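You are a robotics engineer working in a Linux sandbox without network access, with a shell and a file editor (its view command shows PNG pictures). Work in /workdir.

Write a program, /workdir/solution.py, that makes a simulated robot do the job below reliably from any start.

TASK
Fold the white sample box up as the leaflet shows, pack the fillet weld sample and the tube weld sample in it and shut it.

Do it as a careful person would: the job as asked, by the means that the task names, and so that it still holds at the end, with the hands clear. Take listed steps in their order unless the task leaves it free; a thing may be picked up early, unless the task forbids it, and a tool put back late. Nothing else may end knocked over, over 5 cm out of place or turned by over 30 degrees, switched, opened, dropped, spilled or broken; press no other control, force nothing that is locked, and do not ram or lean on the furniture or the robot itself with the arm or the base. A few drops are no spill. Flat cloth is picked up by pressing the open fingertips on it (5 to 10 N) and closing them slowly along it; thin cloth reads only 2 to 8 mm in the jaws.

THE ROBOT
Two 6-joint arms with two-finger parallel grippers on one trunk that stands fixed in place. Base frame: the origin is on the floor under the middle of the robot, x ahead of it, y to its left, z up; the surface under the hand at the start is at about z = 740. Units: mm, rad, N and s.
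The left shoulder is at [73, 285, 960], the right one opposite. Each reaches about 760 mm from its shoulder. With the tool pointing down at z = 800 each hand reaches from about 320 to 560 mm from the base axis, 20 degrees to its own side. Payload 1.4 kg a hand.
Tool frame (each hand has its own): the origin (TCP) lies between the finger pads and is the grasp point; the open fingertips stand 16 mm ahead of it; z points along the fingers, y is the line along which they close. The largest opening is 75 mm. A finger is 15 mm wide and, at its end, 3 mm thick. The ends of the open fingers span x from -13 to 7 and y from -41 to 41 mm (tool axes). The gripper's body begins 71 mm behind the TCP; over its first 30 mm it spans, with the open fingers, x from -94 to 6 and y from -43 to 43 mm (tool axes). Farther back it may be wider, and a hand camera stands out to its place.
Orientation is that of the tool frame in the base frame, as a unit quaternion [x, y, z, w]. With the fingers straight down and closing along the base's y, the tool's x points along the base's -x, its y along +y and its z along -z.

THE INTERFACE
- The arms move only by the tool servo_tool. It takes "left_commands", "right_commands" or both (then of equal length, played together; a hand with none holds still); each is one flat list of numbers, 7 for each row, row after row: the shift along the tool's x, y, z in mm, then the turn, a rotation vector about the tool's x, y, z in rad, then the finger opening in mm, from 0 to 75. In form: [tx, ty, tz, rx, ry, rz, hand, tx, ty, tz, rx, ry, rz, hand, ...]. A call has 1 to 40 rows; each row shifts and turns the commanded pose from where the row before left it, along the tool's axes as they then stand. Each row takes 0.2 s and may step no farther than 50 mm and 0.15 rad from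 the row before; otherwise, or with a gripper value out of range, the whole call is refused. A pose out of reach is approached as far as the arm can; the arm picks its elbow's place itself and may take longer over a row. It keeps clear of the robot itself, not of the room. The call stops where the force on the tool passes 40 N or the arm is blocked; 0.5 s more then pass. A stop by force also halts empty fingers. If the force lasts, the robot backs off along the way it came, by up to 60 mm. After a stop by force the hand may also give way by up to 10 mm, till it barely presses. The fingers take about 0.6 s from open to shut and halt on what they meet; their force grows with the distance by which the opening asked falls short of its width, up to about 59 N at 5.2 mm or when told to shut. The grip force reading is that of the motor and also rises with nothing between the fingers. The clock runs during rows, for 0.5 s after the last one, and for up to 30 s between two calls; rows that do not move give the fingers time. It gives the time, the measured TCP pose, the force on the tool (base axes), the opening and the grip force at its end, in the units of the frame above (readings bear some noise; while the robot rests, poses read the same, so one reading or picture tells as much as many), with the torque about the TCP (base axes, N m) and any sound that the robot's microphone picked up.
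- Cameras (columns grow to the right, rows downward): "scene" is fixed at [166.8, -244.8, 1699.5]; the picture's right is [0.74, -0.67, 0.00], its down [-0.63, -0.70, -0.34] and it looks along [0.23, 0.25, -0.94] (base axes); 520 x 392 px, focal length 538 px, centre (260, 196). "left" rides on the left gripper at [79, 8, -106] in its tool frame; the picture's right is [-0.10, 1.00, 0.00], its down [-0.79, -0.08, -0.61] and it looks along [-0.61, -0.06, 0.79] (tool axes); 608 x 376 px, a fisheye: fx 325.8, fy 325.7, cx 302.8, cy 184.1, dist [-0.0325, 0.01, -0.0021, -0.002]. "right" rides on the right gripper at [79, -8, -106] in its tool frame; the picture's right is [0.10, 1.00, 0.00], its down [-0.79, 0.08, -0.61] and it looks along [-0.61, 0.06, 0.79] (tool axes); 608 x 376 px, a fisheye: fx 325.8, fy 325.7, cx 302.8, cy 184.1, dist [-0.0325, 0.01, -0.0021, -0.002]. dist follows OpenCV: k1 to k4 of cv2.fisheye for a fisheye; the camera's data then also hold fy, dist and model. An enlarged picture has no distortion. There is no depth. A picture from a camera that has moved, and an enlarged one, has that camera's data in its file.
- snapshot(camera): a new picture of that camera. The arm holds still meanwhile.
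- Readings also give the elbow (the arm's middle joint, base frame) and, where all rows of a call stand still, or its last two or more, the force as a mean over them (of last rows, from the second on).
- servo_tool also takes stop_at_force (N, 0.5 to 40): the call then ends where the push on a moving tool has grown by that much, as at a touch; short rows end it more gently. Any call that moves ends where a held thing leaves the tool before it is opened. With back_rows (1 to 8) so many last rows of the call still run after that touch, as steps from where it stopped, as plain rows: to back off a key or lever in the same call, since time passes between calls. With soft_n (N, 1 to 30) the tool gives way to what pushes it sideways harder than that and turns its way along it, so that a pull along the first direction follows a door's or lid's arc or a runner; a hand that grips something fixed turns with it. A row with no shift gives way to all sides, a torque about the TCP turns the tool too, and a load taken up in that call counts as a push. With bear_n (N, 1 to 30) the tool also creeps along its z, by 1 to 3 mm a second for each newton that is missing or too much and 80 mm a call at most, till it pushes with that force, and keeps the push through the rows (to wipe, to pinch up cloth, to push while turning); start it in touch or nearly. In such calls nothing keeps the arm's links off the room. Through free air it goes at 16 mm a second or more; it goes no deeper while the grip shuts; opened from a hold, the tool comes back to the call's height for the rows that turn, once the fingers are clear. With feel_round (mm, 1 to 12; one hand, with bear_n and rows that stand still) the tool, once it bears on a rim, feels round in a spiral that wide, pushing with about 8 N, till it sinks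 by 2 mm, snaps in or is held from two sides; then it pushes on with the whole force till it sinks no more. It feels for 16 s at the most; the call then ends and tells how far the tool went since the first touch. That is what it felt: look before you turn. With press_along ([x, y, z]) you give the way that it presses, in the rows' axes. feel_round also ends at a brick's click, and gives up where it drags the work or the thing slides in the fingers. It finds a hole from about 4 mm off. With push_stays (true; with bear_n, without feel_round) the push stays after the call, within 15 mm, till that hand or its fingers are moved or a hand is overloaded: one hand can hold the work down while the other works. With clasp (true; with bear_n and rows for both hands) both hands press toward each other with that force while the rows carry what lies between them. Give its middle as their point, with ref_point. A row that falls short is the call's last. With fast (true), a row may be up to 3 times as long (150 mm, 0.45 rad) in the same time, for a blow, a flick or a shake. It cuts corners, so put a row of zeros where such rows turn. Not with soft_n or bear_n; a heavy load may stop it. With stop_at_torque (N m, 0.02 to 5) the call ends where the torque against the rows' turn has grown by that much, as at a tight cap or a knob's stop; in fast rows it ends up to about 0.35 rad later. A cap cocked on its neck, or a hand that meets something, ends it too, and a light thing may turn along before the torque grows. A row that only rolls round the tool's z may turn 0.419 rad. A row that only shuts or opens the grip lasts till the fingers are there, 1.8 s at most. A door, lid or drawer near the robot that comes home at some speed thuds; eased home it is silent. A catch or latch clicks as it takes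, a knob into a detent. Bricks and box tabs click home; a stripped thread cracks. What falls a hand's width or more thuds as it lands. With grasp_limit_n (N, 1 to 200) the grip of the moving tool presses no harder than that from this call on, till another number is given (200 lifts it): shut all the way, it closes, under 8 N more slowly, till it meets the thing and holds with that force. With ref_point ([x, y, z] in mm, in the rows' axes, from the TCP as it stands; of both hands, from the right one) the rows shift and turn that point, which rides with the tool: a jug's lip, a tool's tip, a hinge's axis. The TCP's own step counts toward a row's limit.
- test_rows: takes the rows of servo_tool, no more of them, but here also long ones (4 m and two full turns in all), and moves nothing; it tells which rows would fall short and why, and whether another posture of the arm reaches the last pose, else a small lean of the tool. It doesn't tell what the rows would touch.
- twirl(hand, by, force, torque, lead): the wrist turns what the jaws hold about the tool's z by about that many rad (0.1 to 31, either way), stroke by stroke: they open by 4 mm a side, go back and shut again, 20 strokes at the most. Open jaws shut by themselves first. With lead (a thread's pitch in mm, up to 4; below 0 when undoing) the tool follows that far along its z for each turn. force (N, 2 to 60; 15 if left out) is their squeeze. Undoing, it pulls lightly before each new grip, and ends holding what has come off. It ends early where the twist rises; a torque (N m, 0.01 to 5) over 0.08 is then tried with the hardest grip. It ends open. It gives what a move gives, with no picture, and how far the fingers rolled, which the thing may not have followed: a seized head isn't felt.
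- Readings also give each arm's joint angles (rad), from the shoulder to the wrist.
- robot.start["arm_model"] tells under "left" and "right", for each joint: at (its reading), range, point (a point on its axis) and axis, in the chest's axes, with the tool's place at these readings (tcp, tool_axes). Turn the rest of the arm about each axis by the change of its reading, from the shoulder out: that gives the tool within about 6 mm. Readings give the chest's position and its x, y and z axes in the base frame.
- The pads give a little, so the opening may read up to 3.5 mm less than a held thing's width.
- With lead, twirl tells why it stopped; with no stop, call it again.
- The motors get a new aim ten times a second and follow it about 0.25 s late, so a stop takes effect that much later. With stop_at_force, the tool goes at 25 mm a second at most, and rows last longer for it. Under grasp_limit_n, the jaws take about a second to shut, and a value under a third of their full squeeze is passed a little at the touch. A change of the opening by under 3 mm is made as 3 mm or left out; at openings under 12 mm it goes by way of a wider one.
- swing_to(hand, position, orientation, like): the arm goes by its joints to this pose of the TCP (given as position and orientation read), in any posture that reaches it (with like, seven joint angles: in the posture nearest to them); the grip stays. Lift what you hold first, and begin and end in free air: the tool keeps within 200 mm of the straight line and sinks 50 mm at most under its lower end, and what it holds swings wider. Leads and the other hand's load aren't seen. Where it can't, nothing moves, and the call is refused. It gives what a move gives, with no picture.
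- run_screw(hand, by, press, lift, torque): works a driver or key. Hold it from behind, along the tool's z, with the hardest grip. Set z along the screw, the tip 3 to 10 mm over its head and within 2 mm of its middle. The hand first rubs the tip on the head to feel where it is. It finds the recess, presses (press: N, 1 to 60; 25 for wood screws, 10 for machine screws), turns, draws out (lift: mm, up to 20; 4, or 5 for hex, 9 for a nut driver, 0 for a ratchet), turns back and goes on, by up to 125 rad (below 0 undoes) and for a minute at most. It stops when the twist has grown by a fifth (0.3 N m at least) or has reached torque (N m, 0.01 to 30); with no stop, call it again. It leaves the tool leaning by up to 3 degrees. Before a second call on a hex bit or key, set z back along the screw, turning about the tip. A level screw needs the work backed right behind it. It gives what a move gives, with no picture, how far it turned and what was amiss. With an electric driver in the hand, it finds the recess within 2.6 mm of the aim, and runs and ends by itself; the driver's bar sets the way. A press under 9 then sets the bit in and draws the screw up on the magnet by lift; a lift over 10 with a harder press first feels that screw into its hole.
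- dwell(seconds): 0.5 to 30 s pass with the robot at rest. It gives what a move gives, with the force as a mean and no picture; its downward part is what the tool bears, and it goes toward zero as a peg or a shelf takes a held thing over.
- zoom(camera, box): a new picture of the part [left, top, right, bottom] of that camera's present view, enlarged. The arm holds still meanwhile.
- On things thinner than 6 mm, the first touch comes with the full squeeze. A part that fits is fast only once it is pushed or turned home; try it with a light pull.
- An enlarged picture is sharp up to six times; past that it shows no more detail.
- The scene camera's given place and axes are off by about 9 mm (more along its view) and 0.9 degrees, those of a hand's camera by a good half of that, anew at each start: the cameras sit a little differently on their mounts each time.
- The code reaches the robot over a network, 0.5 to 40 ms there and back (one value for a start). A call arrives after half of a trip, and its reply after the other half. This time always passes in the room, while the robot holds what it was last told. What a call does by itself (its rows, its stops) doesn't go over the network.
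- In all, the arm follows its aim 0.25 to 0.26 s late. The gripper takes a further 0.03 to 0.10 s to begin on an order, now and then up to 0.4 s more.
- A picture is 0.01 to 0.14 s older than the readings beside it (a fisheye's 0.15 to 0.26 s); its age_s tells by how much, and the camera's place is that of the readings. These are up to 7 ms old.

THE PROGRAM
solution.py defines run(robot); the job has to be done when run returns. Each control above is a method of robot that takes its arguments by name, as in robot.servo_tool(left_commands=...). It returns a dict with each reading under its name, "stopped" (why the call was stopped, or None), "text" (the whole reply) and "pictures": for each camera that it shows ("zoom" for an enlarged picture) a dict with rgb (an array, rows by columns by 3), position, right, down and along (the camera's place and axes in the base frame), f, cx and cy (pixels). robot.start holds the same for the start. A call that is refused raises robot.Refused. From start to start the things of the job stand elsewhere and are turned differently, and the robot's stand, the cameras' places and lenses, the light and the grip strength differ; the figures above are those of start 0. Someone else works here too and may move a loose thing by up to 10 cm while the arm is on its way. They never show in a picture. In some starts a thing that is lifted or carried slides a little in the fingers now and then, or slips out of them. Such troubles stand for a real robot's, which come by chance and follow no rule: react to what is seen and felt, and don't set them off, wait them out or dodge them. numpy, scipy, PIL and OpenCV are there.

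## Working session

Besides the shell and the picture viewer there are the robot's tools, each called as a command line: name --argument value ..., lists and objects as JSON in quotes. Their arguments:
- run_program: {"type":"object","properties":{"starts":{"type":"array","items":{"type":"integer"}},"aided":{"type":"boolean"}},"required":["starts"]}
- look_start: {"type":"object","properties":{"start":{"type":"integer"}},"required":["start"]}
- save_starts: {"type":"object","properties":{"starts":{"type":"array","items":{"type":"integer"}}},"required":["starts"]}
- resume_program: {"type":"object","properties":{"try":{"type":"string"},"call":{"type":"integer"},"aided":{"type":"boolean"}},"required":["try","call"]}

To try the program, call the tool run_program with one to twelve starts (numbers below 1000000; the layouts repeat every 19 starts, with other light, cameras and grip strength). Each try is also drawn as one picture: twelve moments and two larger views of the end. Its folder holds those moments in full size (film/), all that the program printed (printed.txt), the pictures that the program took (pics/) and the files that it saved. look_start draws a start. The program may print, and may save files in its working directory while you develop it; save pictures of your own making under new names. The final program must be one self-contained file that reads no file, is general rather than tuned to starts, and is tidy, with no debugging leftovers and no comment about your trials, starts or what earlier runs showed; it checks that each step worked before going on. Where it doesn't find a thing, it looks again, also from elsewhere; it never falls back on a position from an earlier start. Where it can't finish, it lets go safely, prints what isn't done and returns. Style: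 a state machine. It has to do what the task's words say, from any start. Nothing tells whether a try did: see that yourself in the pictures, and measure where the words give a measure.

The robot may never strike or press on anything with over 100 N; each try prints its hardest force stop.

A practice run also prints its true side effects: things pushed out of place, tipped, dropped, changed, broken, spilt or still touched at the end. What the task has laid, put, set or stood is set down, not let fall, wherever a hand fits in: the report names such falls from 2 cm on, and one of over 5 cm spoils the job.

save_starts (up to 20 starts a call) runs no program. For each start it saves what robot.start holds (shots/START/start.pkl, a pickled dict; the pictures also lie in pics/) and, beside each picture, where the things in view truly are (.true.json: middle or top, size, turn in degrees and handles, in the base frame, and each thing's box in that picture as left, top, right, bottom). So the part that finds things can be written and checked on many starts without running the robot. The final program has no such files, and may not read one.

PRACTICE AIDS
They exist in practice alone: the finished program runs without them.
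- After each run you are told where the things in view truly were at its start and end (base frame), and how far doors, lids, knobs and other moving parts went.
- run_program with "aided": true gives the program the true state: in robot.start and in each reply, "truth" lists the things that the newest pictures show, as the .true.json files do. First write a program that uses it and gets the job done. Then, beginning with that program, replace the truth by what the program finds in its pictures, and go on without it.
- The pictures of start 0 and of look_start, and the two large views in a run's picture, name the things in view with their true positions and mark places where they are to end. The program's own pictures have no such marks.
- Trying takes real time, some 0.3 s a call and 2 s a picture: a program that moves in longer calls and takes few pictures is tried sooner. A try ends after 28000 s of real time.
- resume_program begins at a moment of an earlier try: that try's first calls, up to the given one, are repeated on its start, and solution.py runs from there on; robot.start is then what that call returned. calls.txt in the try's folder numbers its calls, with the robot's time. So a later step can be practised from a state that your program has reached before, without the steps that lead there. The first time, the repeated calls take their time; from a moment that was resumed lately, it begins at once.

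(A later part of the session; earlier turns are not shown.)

```bash
cd /workdir && cat src/h_strokes.py src/i_pack.py src/j_steps.py src/k_task.py
```

```text
CREASE_MOMENT, EAR_MOMENT = 200.0, 75.0  # N mm


def grips(out, leans=((0, 0.0),), slants=((0, 0.0),)):
    """Hands and orientations that close along out: hand, R, the finger on that side, cost.

    With a lean the fingertips lead against out; with a slant they lead sideways."""
    across = cross(out, UP)
    for hand in HANDS:
        for finger in (1, -1):
            for lean, lean_cost in leans:
                for slant, slant_cost in slants:
                    yield hand, about(across, -lean) @ about(out, slant) @ aim(-UP, finger * out), finger, lean_cost + slant_cost


def both_ways(*pairs):
    return [(0, 0.0)] + [(s * value, cost) for value, cost in pairs for s in (1, -1)]


class Flap:
    """Panels that turn about a crease on the table and are bent as far as top.

    Places to take their edge are (along the crease, from the crease to the edge, cost); spots to hold the box are (x, y, cost)."""

    def __init__(self, crease, top, places, spots, wedge=0.0):
        point, axis = PANELS[crease][1:3]
        self.crease, self.top, self.places, self.spots, self.wedge = crease, top, places, spots, wedge
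        self.hinge, self.axis = np.array([*point, CARD / 2]), np.array([*axis, 0.0])
        self.out = cross(UP, self.axis)
        self.panels = [name for name in NAMES if moved_by(crease, name)]

    def turned(self, angle, outward, upward):
        return about(self.axis, angle) @ (outward * self.out + upward * UP)

    def place(self, along, angle, radius, above=0.0):
        return self.hinge + along * np.abs(self.axis) + self.turned(angle, radius, above)

    def job(self, strokes):
        return Job(strokes, pressing(self.spots), self.panels, [{self.crease: angle} for angle in np.arange(self.top, 0, -25)])

    def lift_job(self, opening=32.0):
        """Gets one finger under the flat edge and takes the flap round.

        One corner of the pad lifts the cut edge a little by friction while the finger rocks, so that its other corner
        stays low and can be turned in under the card."""
        strokes = []
        across = cross(self.out, UP)
        for (hand, upright, finger, _), rock, (along, length, cost) in itertools.product(grips(self.out), (1, -1), self.places):
            def way(angle, radius, above, push, pace, yaw=10, lean=10, slant=0):
                R = about(UP, -rock * yaw) @ about(across, -lean) @ about(self.out, -rock * slant) @ upright
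                place = self.place(along, angle, radius, above - CARD / 2) - rock * 4 * R @ upright.T @ across
                return Way(finger_at(place, R, opening, finger), opening, push, pace)

            def flat(reach, height, inward=0.0, upward=0.0, pace=4.0, **turn):
                return way(0, length + reach, height, self.turned(0, -inward, upward), pace, **turn)

            first = CREASE_MOMENT / length * min(1.0, 7 / length / math.radians(12))
            near = [flat(6, 45, slant=10), flat(4.5, 7, pace=15, slant=4)]
            edge = [flat(4.5, 0, 0, -1), flat(-1, 0, 3, -0.7)]
            walk = [flat(-1, 0, 2.5, -2.5), flat(-2, 0, 4, -2), flat(-2, 4, 4.5, 0, slant=10), flat(-2, 8, 4.5, first, slant=21),
                    flat(-2, 8, 4.5, first, slant=21, yaw=-3)]
            carry = self.carry(length, math.degrees(17 / length), self.top, lambda *stop: way(*stop, yaw=-2, lean=11, slant=21))
            strokes.append(Stroke(hand, cost, near, edge, walk + carry[:1], carry[1:4], carry[4:]))
        return self.job(strokes)

    def push_job(self, start, opening=32.0):
        """Gets one finger behind a flap that stands off the table and takes it round."""
        strokes = []
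        for (hand, R, finger, tilt_cost), (along, length, cost) in itertools.product(
                grips(self.out, ((11, 0.0), (22, 0.5)), both_ways((20, 0.5))), self.places):
            def way(angle, radius, above, push, pace):
                return Way(finger_at(self.place(along, angle, radius, above - CARD / 2), R, opening, finger), opening, push, pace)

            carry = self.carry(length, start, self.top, way)
            behind = [Way(pose(p=12 * self.out + rise * UP) @ carry[0].T, opening, pace=12) for rise in (50, 0)]
            strokes.append(Stroke(hand, cost + tilt_cost, behind, carry[:2], carry[2:]))
        return self.job(strokes)

    def carry(self, length, start, top, way):
        """The stops that take the flap from one angle up to another with a finger behind it, and ease it back.

        The edge sticks to the pad at first, so the finger follows its arc till the flap is steep."""
        def stop(angle, strength, pace):
            radius, under = length - np.interp(angle, (65, 115), (2, 15)), np.interp(angle, (65, 115), (4, 0))
            turn, squeeze = CREASE_MOMENT / radius, CREASE_MOMENT / length * np.interp(angle, (15, 65), (1.0, 0))
            push = self.turned(angle, -squeeze, turn) + self.turned(170, 0, self.wedge * max(0, angle - 133))
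            return way(angle, radius - under * math.sin(math.radians(angle)), -under * math.cos(math.radians(angle)), strength * push, pace)

        angles = np.union1d(np.arange(start, min(top, 127), 14), np.linspace(min(top, 133), top, 3))
        back = rest_after(top) - 16
        ways = [stop(a, 1.0, 5 if a < 50 else 8) for a in angles]
        ways += [stop(a, 0.6 * (a - back) / (top - back), 14) for a in np.linspace(top, back, 5)[1:]]
        clear = way(back, length + 8, 0, NO_PUSH, 14)
        return ways + [clear, Way(pose(p=35 * UP) @ clear.T, clear.opening)]

    def nudge_job(self, start):
        """Shut fingers push the standing wall in from outside, so that it rests as upright as its crease lets it."""
        strokes = []
        for hand, R, cost, along in ((h, R, c, a) for h in HANDS for R, c in zip(HOLD_TURNS, HOLD_COSTS) if c < 1 for a in (0,)):
            def way(angle, gap, force=0.0, rise=0.0, pace=6.0):
                T = against(self.place(along, angle, 44, -CARD / 2), self.turned(angle, 0, -1), R, 0.0, 0, gap)
                return Way(pose(p=rise * UP) @ T, 0.0, -force * self.out, pace)

            ways = [way(start, 14, rise=45), way(start, 14, pace=14), way(91, 0, 1.5), way(91, 0, 3), way(91, 0, 3), way(85, 10),
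                    way(85, 12, rise=45, pace=14)]
            strokes.append(Stroke(hand, cost, ways))
        return Job(strokes, pressing([(x, y, 0.0) for x in (-30, 30) for y in (-40, 0, 40, 180)]), self.panels)


def rest_after(angle):
    """Where a crease comes to rest after it was bent this far."""
    return max(0.57 * (angle - 12), 0.0)


class Ear:
    """An ear on a standing side wall, and finger poses about its crease."""

    def __init__(self, end, side):
        self.name, self.wall = f'{end} ear{side}', 'side' + side
        self.out = np.array([1.0 if side == '+' else -1.0, 0.0, 0.0])
        self.along = np.array([0.0, 1.0 if end == 'back' else -1.0, 0.0])
        self.sign = dot(cross(self.out, self.along), UP)

    def job(self, strokes, *touched):
        spots = [(x, y, abs(y) / 120) for x in (-30, 30) for y in (-170, -50, 0, 50, 180)]
        return Job(strokes, pressing(spots), [self.name, *touched], [{self.name: a} for a in (45, 90, 135)])

    def turn_job(self, wall, start, tops=(140, 120, 100)):
        """The fingers take the ear loosely between them and turn with it."""
        strokes = []
        for hand, finger, (slant, slant_cost), top in itertools.product(HANDS, (1, -1), both_ways((14, 0.5), (28, 2.0)), tops):
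            def way(wall, angle, opening=7.0, strength=0.0, height=36.0, pace=8.0):
                T = panel_poses({self.wall: wall, self.name: angle})[self.name]
                place = (76.5 + height) * self.out + (78.2 + 44) * self.along
                R = about(UP, slant) @ aim(-self.out, finger * UP)
                return Way(T @ finger_at(place, R), opening, T[:3, 2] * strength * EAR_MOMENT / 44, pace)

            back = rest_after(top)
            ways = [way(wall, start, 34, height=80), way(wall, start, 34, pace=12), way(87, start, pace=6)]
            ways += [way(88, a, strength=0.7) for a in np.linspace(start + 12, top, 2 + int((top - start) / 22))]
            ways += [way(88, a, strength=0.3, pace=12) for a in np.linspace(top, back, 4)[1:3]]
            ways += [way(87, back, pace=12), way(87, back, 24), way(87, back, 24, height=80, pace=14)]
            strokes.append(Stroke(hand, slant_cost + (max(tops) - top) / 12, ways))
        return self.job(strokes)

    def squash_job(self, start):
        """One finger goes round behind the half-turned ear and pinches it flat on its wall, so that it springs back square."""
        strokes = []
        for hand, R, finger, cost in grips(-self.out, slants=both_ways((12, 0.5), (24, 2.0))):
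            def way(angle, gap=0.0, force=0.0, rise=0.0, pace=8.0):
                T = panel_poses({self.wall: 90, self.name: angle})[self.name]
                place = apply(T, (76.5 + 33) * self.out + (78.2 + 35) * self.along - CARD / 2 * UP)
                pad = apply(against(place, -T[:3, 2], R, 0.0, finger, gap), TIP)
                opening = np.interp(angle, (115, 150), (92, 82)) - pad @ self.out
                push = force * T[:3, 2] * (1 if angle < 90 else np.abs(self.along))
                return Way(finger_at(pad + rise * UP, R, opening, finger), opening, push, pace)

            flat = finger_at(74.5 * self.out + 42 * self.along + 34 * UP, R)
            arc = [way(a, force=np.interp(a, (start, 130), (0.3, 1.5))) for a in np.linspace(start, 145, 6)]
            leave = [way(a, gap, pace=10) for a, gap in ((150, 0), (125, 0), (100, 2), (86, 7))] + [way(86, 7, rise=50, pace=14)]
            strokes.append(Stroke(hand, cost, [way(start, 12, rise=50), way(start, 12, pace=12)] + arc[:-1], arc[-1:],
                                  [Way(flat, 6.5, pace=4)] + [Way(flat, 6.5)] * 4 + leave))
        return self.job(strokes, self.wall)


EARS = [Ear(end, side) for end in ('back', 'front') for side in '+-']
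SIDES = [Flap('side' + name, 153, [(0, 58.5, 0.5), (28, 58.5, 0), (-28, 58.5, 0), (55, 58.5, 1), (-55, 58.5, 1)],
              [(-s * x, y, abs(y) / 40) for x in (5, 35) for y in (-60, -30, 0, 30, 60)], 1.15) for name, s in (('+', 1), ('-', -1))]
FRONT = Flap('front', 80, [(0, 120.5, 0), (10, 120.5, 0.5), (-10, 120.5, 0.5)], [(x, y, 0.0) for x in (-25, 0, 25) for y in (-30, 10, 45)])
WINGS = [Flap('wing' + name, 166, [(233, 50.3, 0), (214, 50.3, 0.5), (252, 50.3, 0.5)],
              [(-s * x, y, 0.0) for x in (15, 40) for y in (185, 215, 250, 280)]) for name, s in (('+', 1), ('-', -1))]
TUCK = Flap('flap', 130, [(0, 48.5, 0), (36, 48.5, 0.3), (-36, 48.5, 0.3)], [(x, y, 0.0) for x in (-35, 0, 35) for y in (180, 195)])
PALM = np.array([-98.0, 0.0, -63.0])


def roll_job(start, curl):
    """One finger takes the front wall up and its inner wall over the ears; the other backs the wall for the pinch.

    The hand is slanted so that its palm then bears on the roll and drives the tabs into their slots."""
    strokes = []
    for hand, R, finger, cost in grips(FRONT.out, both_ways((8, 3.0)), ((22, 0.0), (-22, 0.0))):
        if R[2, 0] < 0:
            continue
        along = 48 * np.sign(R[0, 0])

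        def way(y, z, opening, push=NO_PUSH, pace=8.0):
            return Way(finger_at(np.array([along, y, z]), R, opening, -finger), opening, push, pace)

        def bent(wall, inner, force, opening=66.0, off=0.0, rise=0.0, pace=6.0):
            crease = FRONT.place(0, wall, 58.3)
            edge = crease + FRONT.turned(inner, 62, 0) - [0, 7, 9]
            face = crease + FRONT.turned(inner, np.interp(inner, (105, 190, 250), (51, 48, 36)), -1.5 - np.interp(inner, (180, 270), (0, 6.7)))
            _, y, z = edge if inner < 105 else face - [0, 3 * (inner < 170), -4]
            return way(y - off, z + rise, opening or y + 84, [0, force[0], -force[1]], pace)

        def seated(force, opening):
            return Way(finger_at(np.array([along, -77.5, 21.5]), R), opening, -force * UP, 4, PALM)

        over = [bent(start, start + curl, (0, 0), 66, 12, 50), bent(start, start + curl, (0, 0), 66, 12, pace=14)]
        over += [bent(a, a + curl + (a - start) / 4, (a / 55, 0)) for a in np.linspace(start, 85, 6)]
        over += [bent(92, *stop) for stop in ((115, (3, 1)), (135, (2.5, 2.5)), (155, (1.5, 3.3)), (175, (0.3, 3.8))) if stop[0] > 100 + curl]
        down = [bent(90, *stop) for stop in ((192, (0, 4)), (205, (1, 4), 0), (220, (2, 3.5), 0), (235, (2.5, 3), 0), (250, (2.5, 2), 0))]
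        seat = [seated(force, opening) for force, opening in ((10, 14), (19, 14), (19, 0), (24, 0), (24, 13))]
        strokes.append(Stroke(hand, cost, over, down, seat, [seated(0, 13), way(-58, 26, 36.0), way(-58, 100, 36.0, pace=16)]))
    return Job(strokes, pressing([(x, y, 0.0) for x in (-35, 0, 35) for y in (15, 35, 52)]), ROLL + ['side+', 'side-'],
               [{'front': 90, 'top': a, 'inner': 0} for a in (0, 45, 90, 135)])


LID_PANELS = ['back', 'lid', 'wing+', 'wing-', 'flap']
RIM = 62.0
RIM_PUSH = np.array([0.0, 3.0, -14.0])


def on_lid(total, reach, above=0.0):
    """A point that rides on the lid, which has turned this far in all: first with the back wall, then on its own."""
    T = panel_poses({'back': min(total, 90), 'lid': max(total - 90, 0)})['lid']
    return apply(T, [0, 139.8 + reach, above]), T[:3, :3]


def lid_job(strokes, sweep):
    rim = pressing([(x, -78.5, abs(x) / 30) for x in (0, 25, -25)], RIM_PUSH, RIM, HOLD_TURNS[:, 1, 2] > 0.45)
    return Job(strokes, rim, LID_PANELS, sweep)


def raise_job(top=48.0):
    """Shut fingertips take the lid's far end up by friction, so far that it stays off the table."""
    strokes = []
    for hand, R, _, cost in grips(CROSSWISE, ((40, 0.0), (30, 0.5)), both_ways((8, 1.5))):
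        def way(total, reach, above=0.0, inward=0.0, upward=0.0, pace=6.0):
            place, axes = on_lid(total, reach, above)
            return Way(finger_at(place, R), 0.0, axes @ [0, -inward, upward], pace)

        carry = [way(a, 156, 0, 2.8, 1.0, 10) for a in np.linspace(12, top, 4)]
        carry += [way(top - 14, 156, 0, 1.5, 0, 12), way(top - 28, 156, pace=12), way(top - 30, 175, pace=12), way(top - 18, 185, pace=20)]
        strokes.append(Stroke(hand, cost, [way(0, 198, 70), way(0, 190, 14, pace=15), way(0, 167, 8, pace=8)], [way(0, 164, 0, 0, -1), way(0, 156, 0, 2.8, -0.7)],
                              [way(0, 156, 0, 3.5, -0.5), way(5, 156, 0, 3.2, 1.0)], [], carry))
    return lid_job(strokes, [{'back': top}])


def close_job(back, lid):
    """Shut fingers get behind the raised lid, take it up by its far edge and push it over the box."""
    strokes = []
    corner = apply(panel_poses({'back': back, 'lid': lid})['lid'], [0, 293, 0])
    start = math.degrees(math.atan2(corner[2], corner[1] - 81.5))
    for hand, R, finger, cost in grips(CROSSWISE, ((45, 0.0), (35, 0.5)), both_ways((14, 0.5), (28, 2.0))):
        def under(total, inward, upward, off=(0, 0, 0)):
            place, axes = on_lid(total, 153.2)
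            return Way(finger_at(place + off + R @ [0, 9 * finger, 20], R), 0.0, axes @ [0, -inward, upward], 12)

        def behind(total, reach, force, pace=12.0):
            place, axes = on_lid(total, reach, -4.5)
            return Way(finger_at(place, R), 0.0, force * axes[:, 2], pace)

        up = [under(start, 0, 0, (0, 24, 50)), under(start, 0, 0, (0, 20, -4)), under(start, 0.8, 0.5, (0, 0, -4))]
        up += [under(a, np.interp(a, (15, 50), (0.8, 0)), 1.0) for a in np.linspace(start + 8, max(start + 12, 62), 4)]
        up += [behind(*stop) for stop in ((78, 128, 1.3), (95, 118, 1.6), (110, 112, 1.6), (125, 105, 1.6), (140, 100, 1.6))]
        home = [behind(174, 104, 2.5, 6), behind(181, 108, 2.5, 3)]
        strokes.append(Stroke(hand, cost, up, [behind(a, 100, 1.8, 4) for a in (154, 158, 162, 167)], home,
                              [behind(176, 108, 0, 6), Way(pose(p=60 * UP) @ home[-1].T, 0.0)]))
    return lid_job(strokes, [{'back': 90, 'lid': a} for a in (30, 50)])


def tucking(hold, y, z, force=0.0, pace=6.0):
    """The stop at which the hand that held the rim bears on an upright face above it."""
    place = np.array([apply(hold.T, TIP)[0], y, z])
    return Way(against(place, -CROSSWISE, hold.T[:3, :3], 0.0, 0), 0.0, force * CROSSWISE, pace)


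# Pairs of places (x, y, turn) in the box; either sample may take either place of a pair.
BERTHS = [((0, -32, 0), (0, 40, 0)), ((-34, 8, 90), (34, 8, 90))]
CARRY_HEIGHT = 100.0


def plan_carry(crew, sample, berths, others):
    """The easiest way to take a sample to one of these places in the box: cost, hand, pick pose, set pose, berth."""
    world, card = crew.world, crew.card()
    grips = list(itertools.product((1, -1), range(-40, 41, 10)))
    turns = list(itertools.product((0, 12, -12, 24, -24), (0, 14, -14, 28, -28)))
    picks = np.array([[sample.T @ sample.grip(*grip, *turn) for turn in turns] for grip in grips])
    pick_cost = np.array([[(slant / 20) ** 2 + (lean / 8) ** 2 + (skew / 10) ** 2 for lean, skew in turns] for _, slant in grips])
    ends = list(itertools.product(berths, (0, 180), (0, 10, -10), (0, 10, -10)))
    sets = np.array([[on_table(x, y, turn + flip, CARD) @ about_end(sample, tilt, lean) @ sample.grip(*grip)
                      for (x, y, turn), flip, tilt, lean in ends] for grip in grips])
    set_cost = np.array([(tilt / 5) ** 2 + (lean / 5) ** 2 for _, _, tilt, lean in ends])

    def room(hand, T, opening, height):
        flat = T.reshape(-1, 4, 4)
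        stops = [Poses(world, hand, hovering(flat, h), opening, NO_PUSH) for h in (0, height)]
        gaps = [np.minimum.reduce([p.room, p.gap_to(card, 6), p.gap_to(others, 8)]) for p in stops]
        return np.minimum(*gaps).reshape(T.shape[:2])

    best = (np.inf, None, None, None, None)
    for hand in HANDS:
        taking = pick_cost + tightness(room(hand, picks, sample.thickness + 30, 60))
        if np.isfinite(taking).any():
            setting = set_cost + tightness(room(hand, world.box @ sets, sample.thickness + 14, 80))
            total = taking.min(1) + setting.min(1)
            g = total.argmin()
            if total[g] < best[0]:
                k = setting[g].argmin()
                best = (total[g], hand, inv(sample.T) @ picks[g, taking[g].argmin()], sets[g, k], ends[k][0])
    return best


def about_end(sample, tilt, lean):
    """A sample tipped along and across its length, resting on its lowest edge."""
    rise = sample.size[:2] / 2 @ np.abs(np.sin(np.radians([tilt, lean])))
    return pose(about(CROSSWISE, tilt) @ about(LENGTHWISE, lean), rise * UP)


def carry(crew, sample, hand, pick, place):
    """Grips a sample and sets it down in the box; True if it was still held when it got there."""
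    world, rig = crew.world, crew.rig
    wide, loose = sample.thickness + 30.0, sample.thickness + 14.0

    def go(*ways, **options):
        return rig.move(hand, *[Way(world.reading_for(hand, w.T), w.opening, w.push, w.pace) for w in ways], **options)

    def holding():
        return sample.thickness - 4 < rig.width[hand] < sample.thickness + 14 and rig.width[hand] > 1.0

    T = sample.T @ pick
    go(Way(hovering(T, 22), wide, pace=16))
    rig.settle(hand)
    go(Way(T, wide, pace=6))
    go(Way(T, 0.0, pace=6), rest=4)
    if not holding():
        go(Way(T, wide, pace=8), Way(hovering(T, 70), wide, pace=16))
        return False
    go(Way(hovering(T, 10), 0.0, UP, 6), Way(hovering(T, 70), 0.0, UP, 16))
    crew.travel(hand, world.box @ hovering(place, CARRY_HEIGHT), 0.0)
    world.look(hand)
    if not holding():
        return False
    crew.perform(hand, [Way(hovering(place, 10), 0.0, UP, 14), Way(place, 0.0, -2 * UP, 3)], rest=2)
    crew.perform(hand, [Way(place, loose, pace=4), Way(place, loose), Way(hovering(place, CARRY_HEIGHT), loose, pace=14)])
    return True


def play(crew, job):
    """Makes a stroke; every second phase of it is felt through stop by stop."""
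    stroke = crew.prepare(job)
    for k, phase in enumerate(stroke.phases):
        crew.guide(stroke.hand, phase) if k % 2 else crew.perform(stroke.hand, phase)
    return stroke.hand


def lift(crew, job):
    """Takes a flat flap up by its edge, in another way each time that the finger does not get under it."""
    for _ in range(3):
        stroke = crew.prepare(job)
        hand, (near, edge, walk, rise, carry) = stroke.hand, stroke.phases
        crew.perform(hand, near)
        crew.rig.settle(hand)
        crew.perform(hand, edge[:1])
        crew.creep(hand, edge[1])
        crew.perform(hand, walk)
        if np.linalg.norm(crew.lack(hand, walk[-1])) < 14:
            crew.guide(hand, rise)
            crew.perform(hand, carry)
            break
        crew.perform(hand, [Way(pose(p=40 * UP) @ walk[-1].T, walk[-1].opening, pace=14)])
        stroke.cost += 3
    return hand


def roll(crew, job):
    """Rolls the front wall over the ears and works it down till both tabs have clicked; gives up where it jams."""
    stroke = crew.prepare(job)
    hand, (over, down, seat, leave), before = stroke.hand, stroke.phases, crew.rig.clicks
    crew.perform(hand, over)
    if any(crew.guide(hand, [way], most=8.0)[2] < -14 for way in down):
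        crew.perform(hand, [Way(pose(p=50 * UP) @ over[-1].T, over[-1].opening, pace=10)])
        return hand
    for way in seat * 3:
        crew.perform(hand, [way], rest=3)
        if crew.rig.clicks >= before + 2:
            break
    crew.perform(hand, leave)
    return hand


def shut(crew, job):
    """One hand brings the lid over; the other leaves the rim and keeps the flap bent in till its edge is inside the box."""
    stroke = crew.prepare(job)
    hand, (up, down, home, leave), hold = stroke.hand, stroke.phases, crew.hold
    crew.perform(hand, up)
    crew.hold = None
    crew.rig.move(hold.hand, Way(hold.anchor, 0.0))
    crew.perform(hold.hand, [tucking(hold, -78, 72, pace=4), tucking(hold, -108, 94, pace=10)])
    crew.guide(hand, down[:1], within=4)
    crew.perform(hold.hand, [tucking(hold, -80, 94, 1.0), tucking(hold, -66, 92, 2.5)])
    for way, (y, z) in zip(down[1:], ((-66, 81), (-66, 73), (-69, 72))):
        crew.together({hand: way, hold.hand: tucking(hold, y, z, 2.5, 4)})
    crew.perform(hold.hand, [tucking(hold, -95, 76), tucking(hold, -115, 120, pace=20)])
    crew.guide(hand, home, within=3)
    crew.perform(hand, leave)
    return hold.hand


class Task:
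    """The state machine: each state is a method, and the next one follows from what was last seen of the box."""

    def __init__(self, crew):
        self.crew, self.world, self.rig = crew, crew.world, crew.rig
        self.tries = {}
        self.samples = [Sample('fillet weld sample', (80, 40, 18), 3.0, 6.0), Sample('tube weld sample', (90, 20, 20), 20.0, 4.0)]

    def next_state(self):
        angles, tried = self.world.angles, lambda *state: self.tries.get(state, 0)
        if angles['top'] + angles['inner'] < 165 or angles['top'] < 80:
            for side in SIDES:
                if angles[side.crease] < 65:
                    return self.fold, side
            for ear in EARS:
                if angles[ear.name] < 42:
                    return self.turn_ear, ear
                if angles[ear.name] < 86 - 2 * tried(self.squash_ear, ear):
                    return self.squash_ear, ear
            if angles['front'] < 15:
                return self.fold, FRONT
            for side in SIDES:
                if angles[side.crease] < 84 and tried(self.nudge, side) <= tried(self.roll_front, FRONT):
                    return self.nudge, side
            return self.roll_front, FRONT
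        for sample in self.samples:
            if sample.berth is None:
                return self.pack, sample
        for flap in WINGS + [TUCK]:
            if angles[flap.crease] < 86:
                return self.fold, flap
        return None

    def fold(self, flap):
        start = self.world.angles[flap.crease]
        if math.radians(start) * flap.places[0][1] < 12:
            hand = lift(self.crew, flap.lift_job())
        else:
            hand = play(self.crew, flap.push_job(start))
        self.inspect(hand, flap.crease)

    def nudge(self, side):
        self.inspect(play(self.crew, side.nudge_job(self.world.angles[side.crease])), side.crease)

    def turn_ear(self, ear):
        self.inspect(play(self.crew, ear.turn_job(self.world.angles[ear.wall], self.world.angles[ear.name])), ear.name)

    def squash_ear(self, ear):
        self.inspect(play(self.crew, ear.squash_job(self.world.angles[ear.name])), ear.name)

    def roll_front(self, front):
        angles = self.world.angles
        self.inspect(roll(self.crew, roll_job(angles['front'], angles['top'] + angles['inner'])), front.crease)

    def pack(self, sample):
        crew, world = self.crew, self.world
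        other = next(s for s in self.samples if s is not sample)
        crew.release()
        self.find_samples('scene')
        berths = [b for pair in BERTHS if other.berth in (None, *pair) for b in pair if b != other.berth]
        world.clutter = other.points()
        cost, hand, pick, place, berth = plan_carry(crew, sample, berths, world.clutter)
        crew.withdraw(OTHER[hand])
        crew.travel(hand, hovering(sample.T @ pick, 70), sample.thickness + 30)
        self.find_samples(hand)
        if carry(crew, sample, hand, pick, place):
            sample.berth = berth
        world.clutter = np.zeros((0, 3))

    def inspect(self, hand, crease):
        self.world.nudged(4.0, 1.5)
        self.world.look(hand)

    def run(self):
        while state := self.next_state():
            self.tries[state] = self.tries.get(state, 0) + 1
            if self.tries[state] > 3:
                raise Trouble('tried too often')
            self.step(*state)

    def step(self, action, thing):
        action(thing)
```

```bash
cd /workdir && cat src/dev.py mk.sh last.sh patch.py exp14.py exp17.py; echo ------; sed -n 1,45p src_bak_066/i_pack.py
```

```text
import pickle
LOG = []
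_f = open('log.txt', 'w')
np.set_printoptions(precision=1, suppress=True, linewidth=200)
X, Y = np.eye(3)[:2]
def log(*a):
    print(*a, file=_f, flush=True)
def truth(reply):
    return {t['name'].replace('white sample box ', ''): t for t in reply.get('truth', [])}
TN={'side+':'right side','side-':'left side','back ear+':'right back ear','back ear-':'left back ear','front ear+':'right front ear','front ear-':'left front ear','front':'front wall','top':'wall top','inner':'inner wall','back':'back wall','lid':'lid','wing+':'right lid wing','wing-':'left lid wing','flap':'lid flap'}
SHORT={'side+':'S+','side-':'S-','back ear+':'be+','back ear-':'be-','front ear+':'fe+','front ear-':'fe-','front':'F','top':'T','inner':'I','back':'B','lid':'L','wing+':'w+','wing-':'w-','flap':'fl'}
def true_angles(reply):
    th = truth(reply)
    return {k: th[v]['now'] for k, v in TN.items() if v in th}
_last = {}
def angles(reply, full=False):
    b = truth(reply).get('white sample box', {}); A = true_angles(reply)
    if b: A['box'] = (*b['centre'], b['yaw'], b['tilt'])
    out = ' '.join('%s=%s' % (SHORT.get(k, k), '%.0f' % v if k != 'box' else ','.join('%d' % u for u in v)) for k, v in A.items()
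                   if (v != _last.get(k) if k == 'box' else abs(v - (0 if full else _last.get(k, 0))) > 0.9))
    for k, v in A.items():
        if k == 'box' or abs(v - _last.get(k, 0)) > 0.9: _last[k] = v
    return out
def keep(w, cam, tag, pic=None):
    rig = w.rig
    p = rig.snap(cam) if pic is None else pic
    LOG.append(dict(tag=tag, cam=cam, pic=p, at=dict(rig.at), width=dict(rig.width), truth=truth(rig.reply), x=w.belief.x.copy(), P=w.belief.P.copy(), last_look=dict(w.last_look)))
    pickle.dump(LOG[-1], open('d%03d_%s.pkl' % (rig.robot.n, cam), 'wb'))
    return p
def zoom_at(rig, P, half=45):
    c = rig.__dict__.get('scene_data')
    d = np.asarray(P) - c['position']; u = c['cx'] + c['f'] * (d @ c['right']) / (d @ c['along']); v = c['cy'] + c['f'] * (d @ c['down']) / (d @ c['along'])
    half = half * c['f'] / np.linalg.norm(d)
    u = np.clip(u, half, 520 - half); v = np.clip(v, half * .75, 392 - half * .75)
    return rig.zoom('scene', [u - half, v - half * .75, u + half, v + half * .75])
def seed(w, reply, sig=1.0):
    th = truth(reply); b = th['white sample box']
    for i, (v, s) in enumerate(zip((b['centre'][0], b['centre'][1], math.radians(b['yaw'])), (sig, sig, 0.01 * sig))): w.belief.loosen(i, s, v)
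    for k, v in TN.items():
        if v in th: w.expect(k, th[v]['now'], 1.0)
def sync(w):
    for k, v in true_angles(w.rig.reply).items(): w.expect(k, v, 1.0)
def look(w, h, reaches=(20,) + SETTLE, tag=''):
    p = keep(w, h, tag); sync(w)
    v = w.view(h, p); before = w.tool(h)[:3, 3] if h != 'scene' else 0
    r = w.fit([v], w.belief, reaches=reaches)
    if r.share < 0.55 and 'white sample box' in truth(w.rig.reply):
        log('  RESEED, share %.2f' % r.share); seed(w, w.rig.reply, 2.0); r = w.fit([v], w.belief, reaches=reaches)
    if r.share > 0.4: w.belief = r
    b = truth(w.rig.reply).get('white sample box')
    log('  look', w.rig.robot.n, h, tag, 'share %.2f seen %d' % (r.share, r.seen.sum()), 'moved', (w.tool(h)[:3, 3] - before) if h != 'scene' else '',
        'boxerr', w.belief.x[:3] * [1, 1, 57.3] - [*b['centre'][:2], b['yaw']] if b else '')
    return p
World.look = look
def lean(toward, deg, cam_dir):
    a, c = math.radians(toward), math.radians(cam_dir)
    R = aim([0, 0, -1], [math.sin(c), -math.cos(c), 0])
    return rot(np.array([math.sin(a), -math.cos(a), 0]) * math.radians(deg)) @ R
def calibrate(c):
    w, rig = c.world, c.rig
    rig.play({h: rig.track(h, [Way(STANDBY[h])]) for h in HANDS})
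    rig.scene_data = {k: v for k, v in keep(w, 'scene', 'scene').items() if k != 'rgb'}
    for h in HANDS:
        s = SIDE[h]
        for i, (p, cd) in enumerate([((20, 0, 130), 180 - 40 * s), ((10, 60 * s, 50), 180 - 90 * s), ((-30, -20, 50), 180)]):
            c.travel(h, w.box @ finger_at(np.array(p, float), lean(0, 0, cd)), 75.0)
            pic = look(w, h, (40, 30, 20) + SETTLE)
            if i == 0: log('tips', w.see_fingertips(h, pic))
        c.withdraw(h)
class Rec:
    def __init__(self, robot, n=0):
        self.r, self.n, self.start, self.Refused = robot, n, robot.start, robot.Refused
    def __getattr__(self, name):
        f = getattr(self.r, name)
        def call(**k):
            out = f(**k); self.n += 1
            odd = [l for l in out['text'].split('\n') if not l.startswith(('time_s', 'left_', 'right_', 'chest', 'left joints allow', 'right joints allow', 'truth', 'picture', 'stops so far')) and l.strip()]
            if name not in ('snapshot', 'zoom', 'test_rows') and (out.get('stopped') or odd): log('   !! call', self.n, name, out.get('stopped'), '::', ' | '.join(odd)[:400])
            return out
        return call
def ckpt(c, name, **extra):
    w, rig = c.world, c.rig
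    d = dict(n=rig.robot.n, rig={k: v for k, v in rig.__dict__.items() if k not in ('robot', 'reply')}, hold=c.hold and vars(c.hold),
             w={k: (v.__dict__ if isinstance(v, Belief) else v) for k, v in w.__dict__.items() if k != 'rig'}, extra=extra)
    pickle.dump(d, open('ck_%s.pkl' % name, 'wb')); log('CKPT', name, 'call', rig.robot.n, angles(rig.reply, True))
def restore(robot, path):
    import glob
    run, name = path.split('/')
    d = pickle.load(open(glob.glob('/workdir/runs/%s*/ck_%s.pkl' % (run, name))[0], 'rb'))
    rig = Rig.__new__(Rig); rig.__dict__.update(d['rig']); rig.robot = Rec(robot, d['n']); rig.reply = robot.start; rig.__dict__.setdefault('clicks', 0)
    w = World(rig); b = d['w'].pop('belief'); w.__dict__.update(d['w']); w.belief.__dict__.update(b)
    c = Crew(w)
    if d['hold']: c.hold = Hold(None, None, -23.0 * UP, 0.0); c.hold.__dict__.update(d['hold'])
    return c, w, rig
def begin(robot):
    rig = Rig(Rec(robot)); w = World(rig); seed(w, robot.start); c = Crew(w)
    return c, w, rig
def tip(w, h, tag='', finger=0):
    rig = w.rig; R = w.box[:3, :3]
    log(tag, h[0], 'tip', apply(inv(w.box) @ w.tool(h), TIP + [0, finger * rig.width[h] / 2, -.5]), 'w %.0f' % rig.width[h], 'miss', (rig.miss(h) @ R).round().astype(int), 'felt', (rig.felt(h) @ R).round().astype(int), '|', angles(rig.reply))
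def shot(w, P=(0, 0, 30), half=170):
    keep(w, 'scene', 'z', zoom_at(w.rig, apply(w.box, P), half))
def tell(c, s):
    T = s.ways[2].T; h = c.hold
    log('stroke %s z%s x%s' % (s.hand, (T[:3, 2] * 10).round().astype(int), (T[:3, 0] * 10).round().astype(int)), 'hold %s z%s felt %s' % (apply(h.T, TIP)[:2].round(), (h.T[:3, 2] * 10).round().astype(int), c.rig.felt(h.hand).round()) if h else '')
def stepwise(c, s, every=2, shots=(), first=1, last=None, P=(0, 0, 30), scene=False):
    ways = s.ways[:last]
    for i in range(first, len(ways), every):
        c.perform(s.hand, ways[i:i + every]); scene and shot(c.world, (0, 70, 60), 200); tip(c.world, s.hand, ' %d' % min(i + every - 1, len(ways) - 1))
        if any(i <= k < i + every for k in shots): shot(c.world, P); keep(c.world, s.hand, 'mid')
    sync(c.world); c.world.nudged(4, 1.5)
def tipzoom(w, h, finger, half=24):
    cam = Camera(w.rig.snap(h)) if not hasattr(w, 'cam_' + h) else getattr(w, 'cam_' + h); setattr(w, 'cam_' + h, cam)
    u, v = cam.pixels(apply(inv(w.true_mount(h, w.belief.x)), [6, finger * w.rig.width[h] / 2, 12]))
    w.rig.zoom(h, [u - half * 1.6, v - half, u + half * 1.6, v + half])
def guard(f):
    def run(robot):
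        try: f(robot)
        except Exception:
            import traceback; log(traceback.format_exc()[-500:])
    return run
def samples_clutter(w, reply):
    pts = []
    for n, t in truth(reply).items():
        if 'weld sample' in n: pts += [np.array(t['centre']) + [dx, dy, 10] for dx in (-30, 0, 30) for dy in (-30, 0, 30)]
    w.clutter = np.array(pts).reshape(-1, 3)
_drag = Crew.drag
def _d(self, shift):
    log('DRAG', shift); _drag(self, shift); log('  ->', angles(self.rig.reply))
Crew.drag = _d
_shunt = Crew.shunt
def _s(self, place):
    log('SHUNT', place * [1, 1, 57.3]); _shunt(self, place); log('  ->', angles(self.rig.reply))
Crew.shunt = _s
_perform = Crew.perform
def _p(self, hand, ways, **k):
    _perform(self, hand, ways, **k)
    if VERBOSE[0]: tip(self.world, hand, '   .')
Crew.perform = _p
VERBOSE = [False]
_together = Crew.together
def _t(self, ways):
    _together(self, ways)
    for h in ways: VERBOSE[0] and tip(self.world, h, '   &')
Crew.together = _t
_prepare = Crew.prepare
def _pr(self, job):
    v, VERBOSE[0] = VERBOSE[0], False
    s = _prepare(self, job); log('JOB', job.worked[0], 'margin', job.margin, 'call', self.rig.robot.n, 't', self.rig.reply.get('time_s')); tell(self, s); VERBOSE[0] = v
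    return s
Crew.prepare = _pr
def _step(self, action, thing):
    name = action.__name__
    log('STATE', name, getattr(thing, 'name', None) or getattr(thing, 'crease', '')); VERBOSE[0] = name in LOUD
    action(thing); VERBOSE[0] = False; ckpt(self.crew, str(self.rig.robot.n))
Task.step = _step
LOUD = set()
def truth_clutter(w):
    keep(w, 'scene', 'sc'); samples_clutter(w, w.rig.reply)
def _free(self, places):
    ok = (places[:, 0] > 280) & (places[:, 0] < 540) & (places[:, 1] > -200) & (places[:, 1] < 200)
    low = np.vstack([apply(T, PANEL_POINTS[n])[::7] for n, T in panel_poses(self.angles).items()])[:, :2]
    if len(self.clutter):
        for k in np.flatnonzero(ok):
            local = apply(inv(box_pose(places[k])), self.clutter)[:, :2]
            ok[k] = np.linalg.norm(local[:, None] - low, axis=2).min() > 25
    return ok
World.free_for = _free
def _fs(self, cam):
    keep(self.world, cam, 'samples'); th = truth(self.rig.reply)
    for s in self.samples:
        if s.name in th: s.T = on_table(*th[s.name]['centre'][:2], th[s.name]['yaw'], TABLE)
Task.find_samples = _fs
#!/bin/bash
cd /workdir; cat src/[a-y]_*.py src/dev.py "$@" > solution.py; echo "run = guard(run)" >> solution.py; python3 -c "import ast;ast.parse(open('solution.py').read())"
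#!/bin/bash
# usage: last.sh [grep pattern for pics] [cols] [scale] [n last]
cd /workdir; R=$(ls -d runs/*|tail -1); cat $R/log.txt | cut -c1-${W:-260}; tail -5 $R/printed.txt
[ -n "$1" ] && python3 mont.py tmp/a.png ${2:-3} ${3:-0.85} $(ls $R/pics/*.png | grep -E "$1" | tail -${4:-9})
def patch(f, rep):
    s=open('/workdir/src/'+f).read()
    for a,b in rep:
        assert a in s, (f, a)
        s=s.replace(a,b)
    open('/workdir/src/'+f,'w').write(s)
def between(f, a, b, new):
    s=open('/workdir/src/'+f).read(); i=s.index(a); j=s.index(b,i) if b else len(s)
    open('/workdir/src/'+f,'w').write(s[:i]+new+s[j:])


def run(robot):
    c, w, rig = restore(robot, '063/293'); sync(w); truth_clutter(w)
    Task(c).run(); shot(w)
    s = c.prepare(close_job()); ckpt(c, 'lid0')
    stepwise(c, s, 2, last=19, scene=True); ckpt(c, 'lid1')


def run(robot):
    c, w, rig = restore(robot, '064/415'); sync(w)
    h = lift(c, TUCK.lift_job()); w.nudged(4, 1.5); w.look(h); ckpt(c, 'flap')
    VERBOSE[0] = True
    lift(c, raise_job()); sync(w); ckpt(c, 'raised')
    h = shut(c, close_job(w.angles['back'], w.angles['lid']))
    w.look(h); c.withdraw(OTHER[h]); shot(w, (0, -60, 80), 130); ckpt(c, 'shut')
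    rig.robot.dwell(seconds=20); keep(w, h, 'end'); log(angles(rig.reply, True))
------


# Pairs of places (x, y, turn) in the box; either sample may take either place of a pair.
BERTHS = [((0, -32, 0), (0, 40, 0)), ((-34, 8, 90), (34, 8, 90))]
CARRY_HEIGHT = 100.0


def on_table(x, y, degrees, height=0.0):
    return pose(about(UP, degrees), (x, y, height))


class Sample:
    """A weld sample: its size, how thick it is where it is gripped, and where it lies (a pose in the base frame)."""

    def __init__(self, name, size, thickness, clearance):
        self.name, self.size, self.thickness, self.clearance = name, np.array(size, float), thickness, clearance
        self.T, self.berth = None, None

    def points(self):
        grid = np.array([(x, y, 1.0) for x in np.linspace(-0.5, 0.5, 7) for y in (-0.5, 0, 0.5)])
        return apply(self.T, grid * self.size)

    def grip(self, finger, slant, lean=0.0, skew=0.0):
        """The tool's pose in the sample's frame, with the fingers' lowest corner just clear of what is under them."""
        R = about(UP, skew) @ about(LENGTHWISE, lean) @ about(CROSSWISE, slant) @ aim(-UP, finger * CROSSWISE)
        T = finger_at(np.zeros(3), R)
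        ends = np.vstack([(FINGER_END + [0, self.thickness / 2 + 6, 0]) * [1, s, 1] for s in (1, -1)])
        return pose(p=(self.clearance - apply(T, ends)[:, 2].min()) * UP) @ T


def plan_carry(crew, sample, berths, others):
    """The easiest way to take a sample to one of these places in the box: cost, hand, pick pose, set pose, berth."""
    world, card = crew.world, crew.card()
    grips = list(itertools.product((1, -1), range(-40, 41, 10)))
    turns = list(itertools.product((0, 12, -12, 24, -24), (0, 14, -14, 28, -28)))
    picks = np.array([[sample.T @ sample.grip(*grip, *turn) for turn in turns] for grip in grips])
    pick_cost = np.array([[(slant / 20) ** 2 + (lean / 8) ** 2 + (skew / 10) ** 2 for lean, skew in turns] for _, slant in grips])
    ends = list(itertools.product(berths, (0, 180), (0, 10, -10), (0, 10, -10)))
    sets = np.array([[on_table(x, y, turn + flip, CARD) @ about_end(sample, tilt, lean) @ sample.grip(*grip)
                      for (x, y, turn), flip, tilt, lean in ends] for grip in grips])
    set_cost = np.array([(tilt / 5) ** 2 + (lean / 5) ** 2 for _, _, tilt, lean in ends])

    def room(hand, T, opening, height):
        flat = T.reshape(-1, 4, 4)
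        stops = [Poses(world, hand, hovering(flat, h), opening, NO_PUSH) for h in (0, height)]
```

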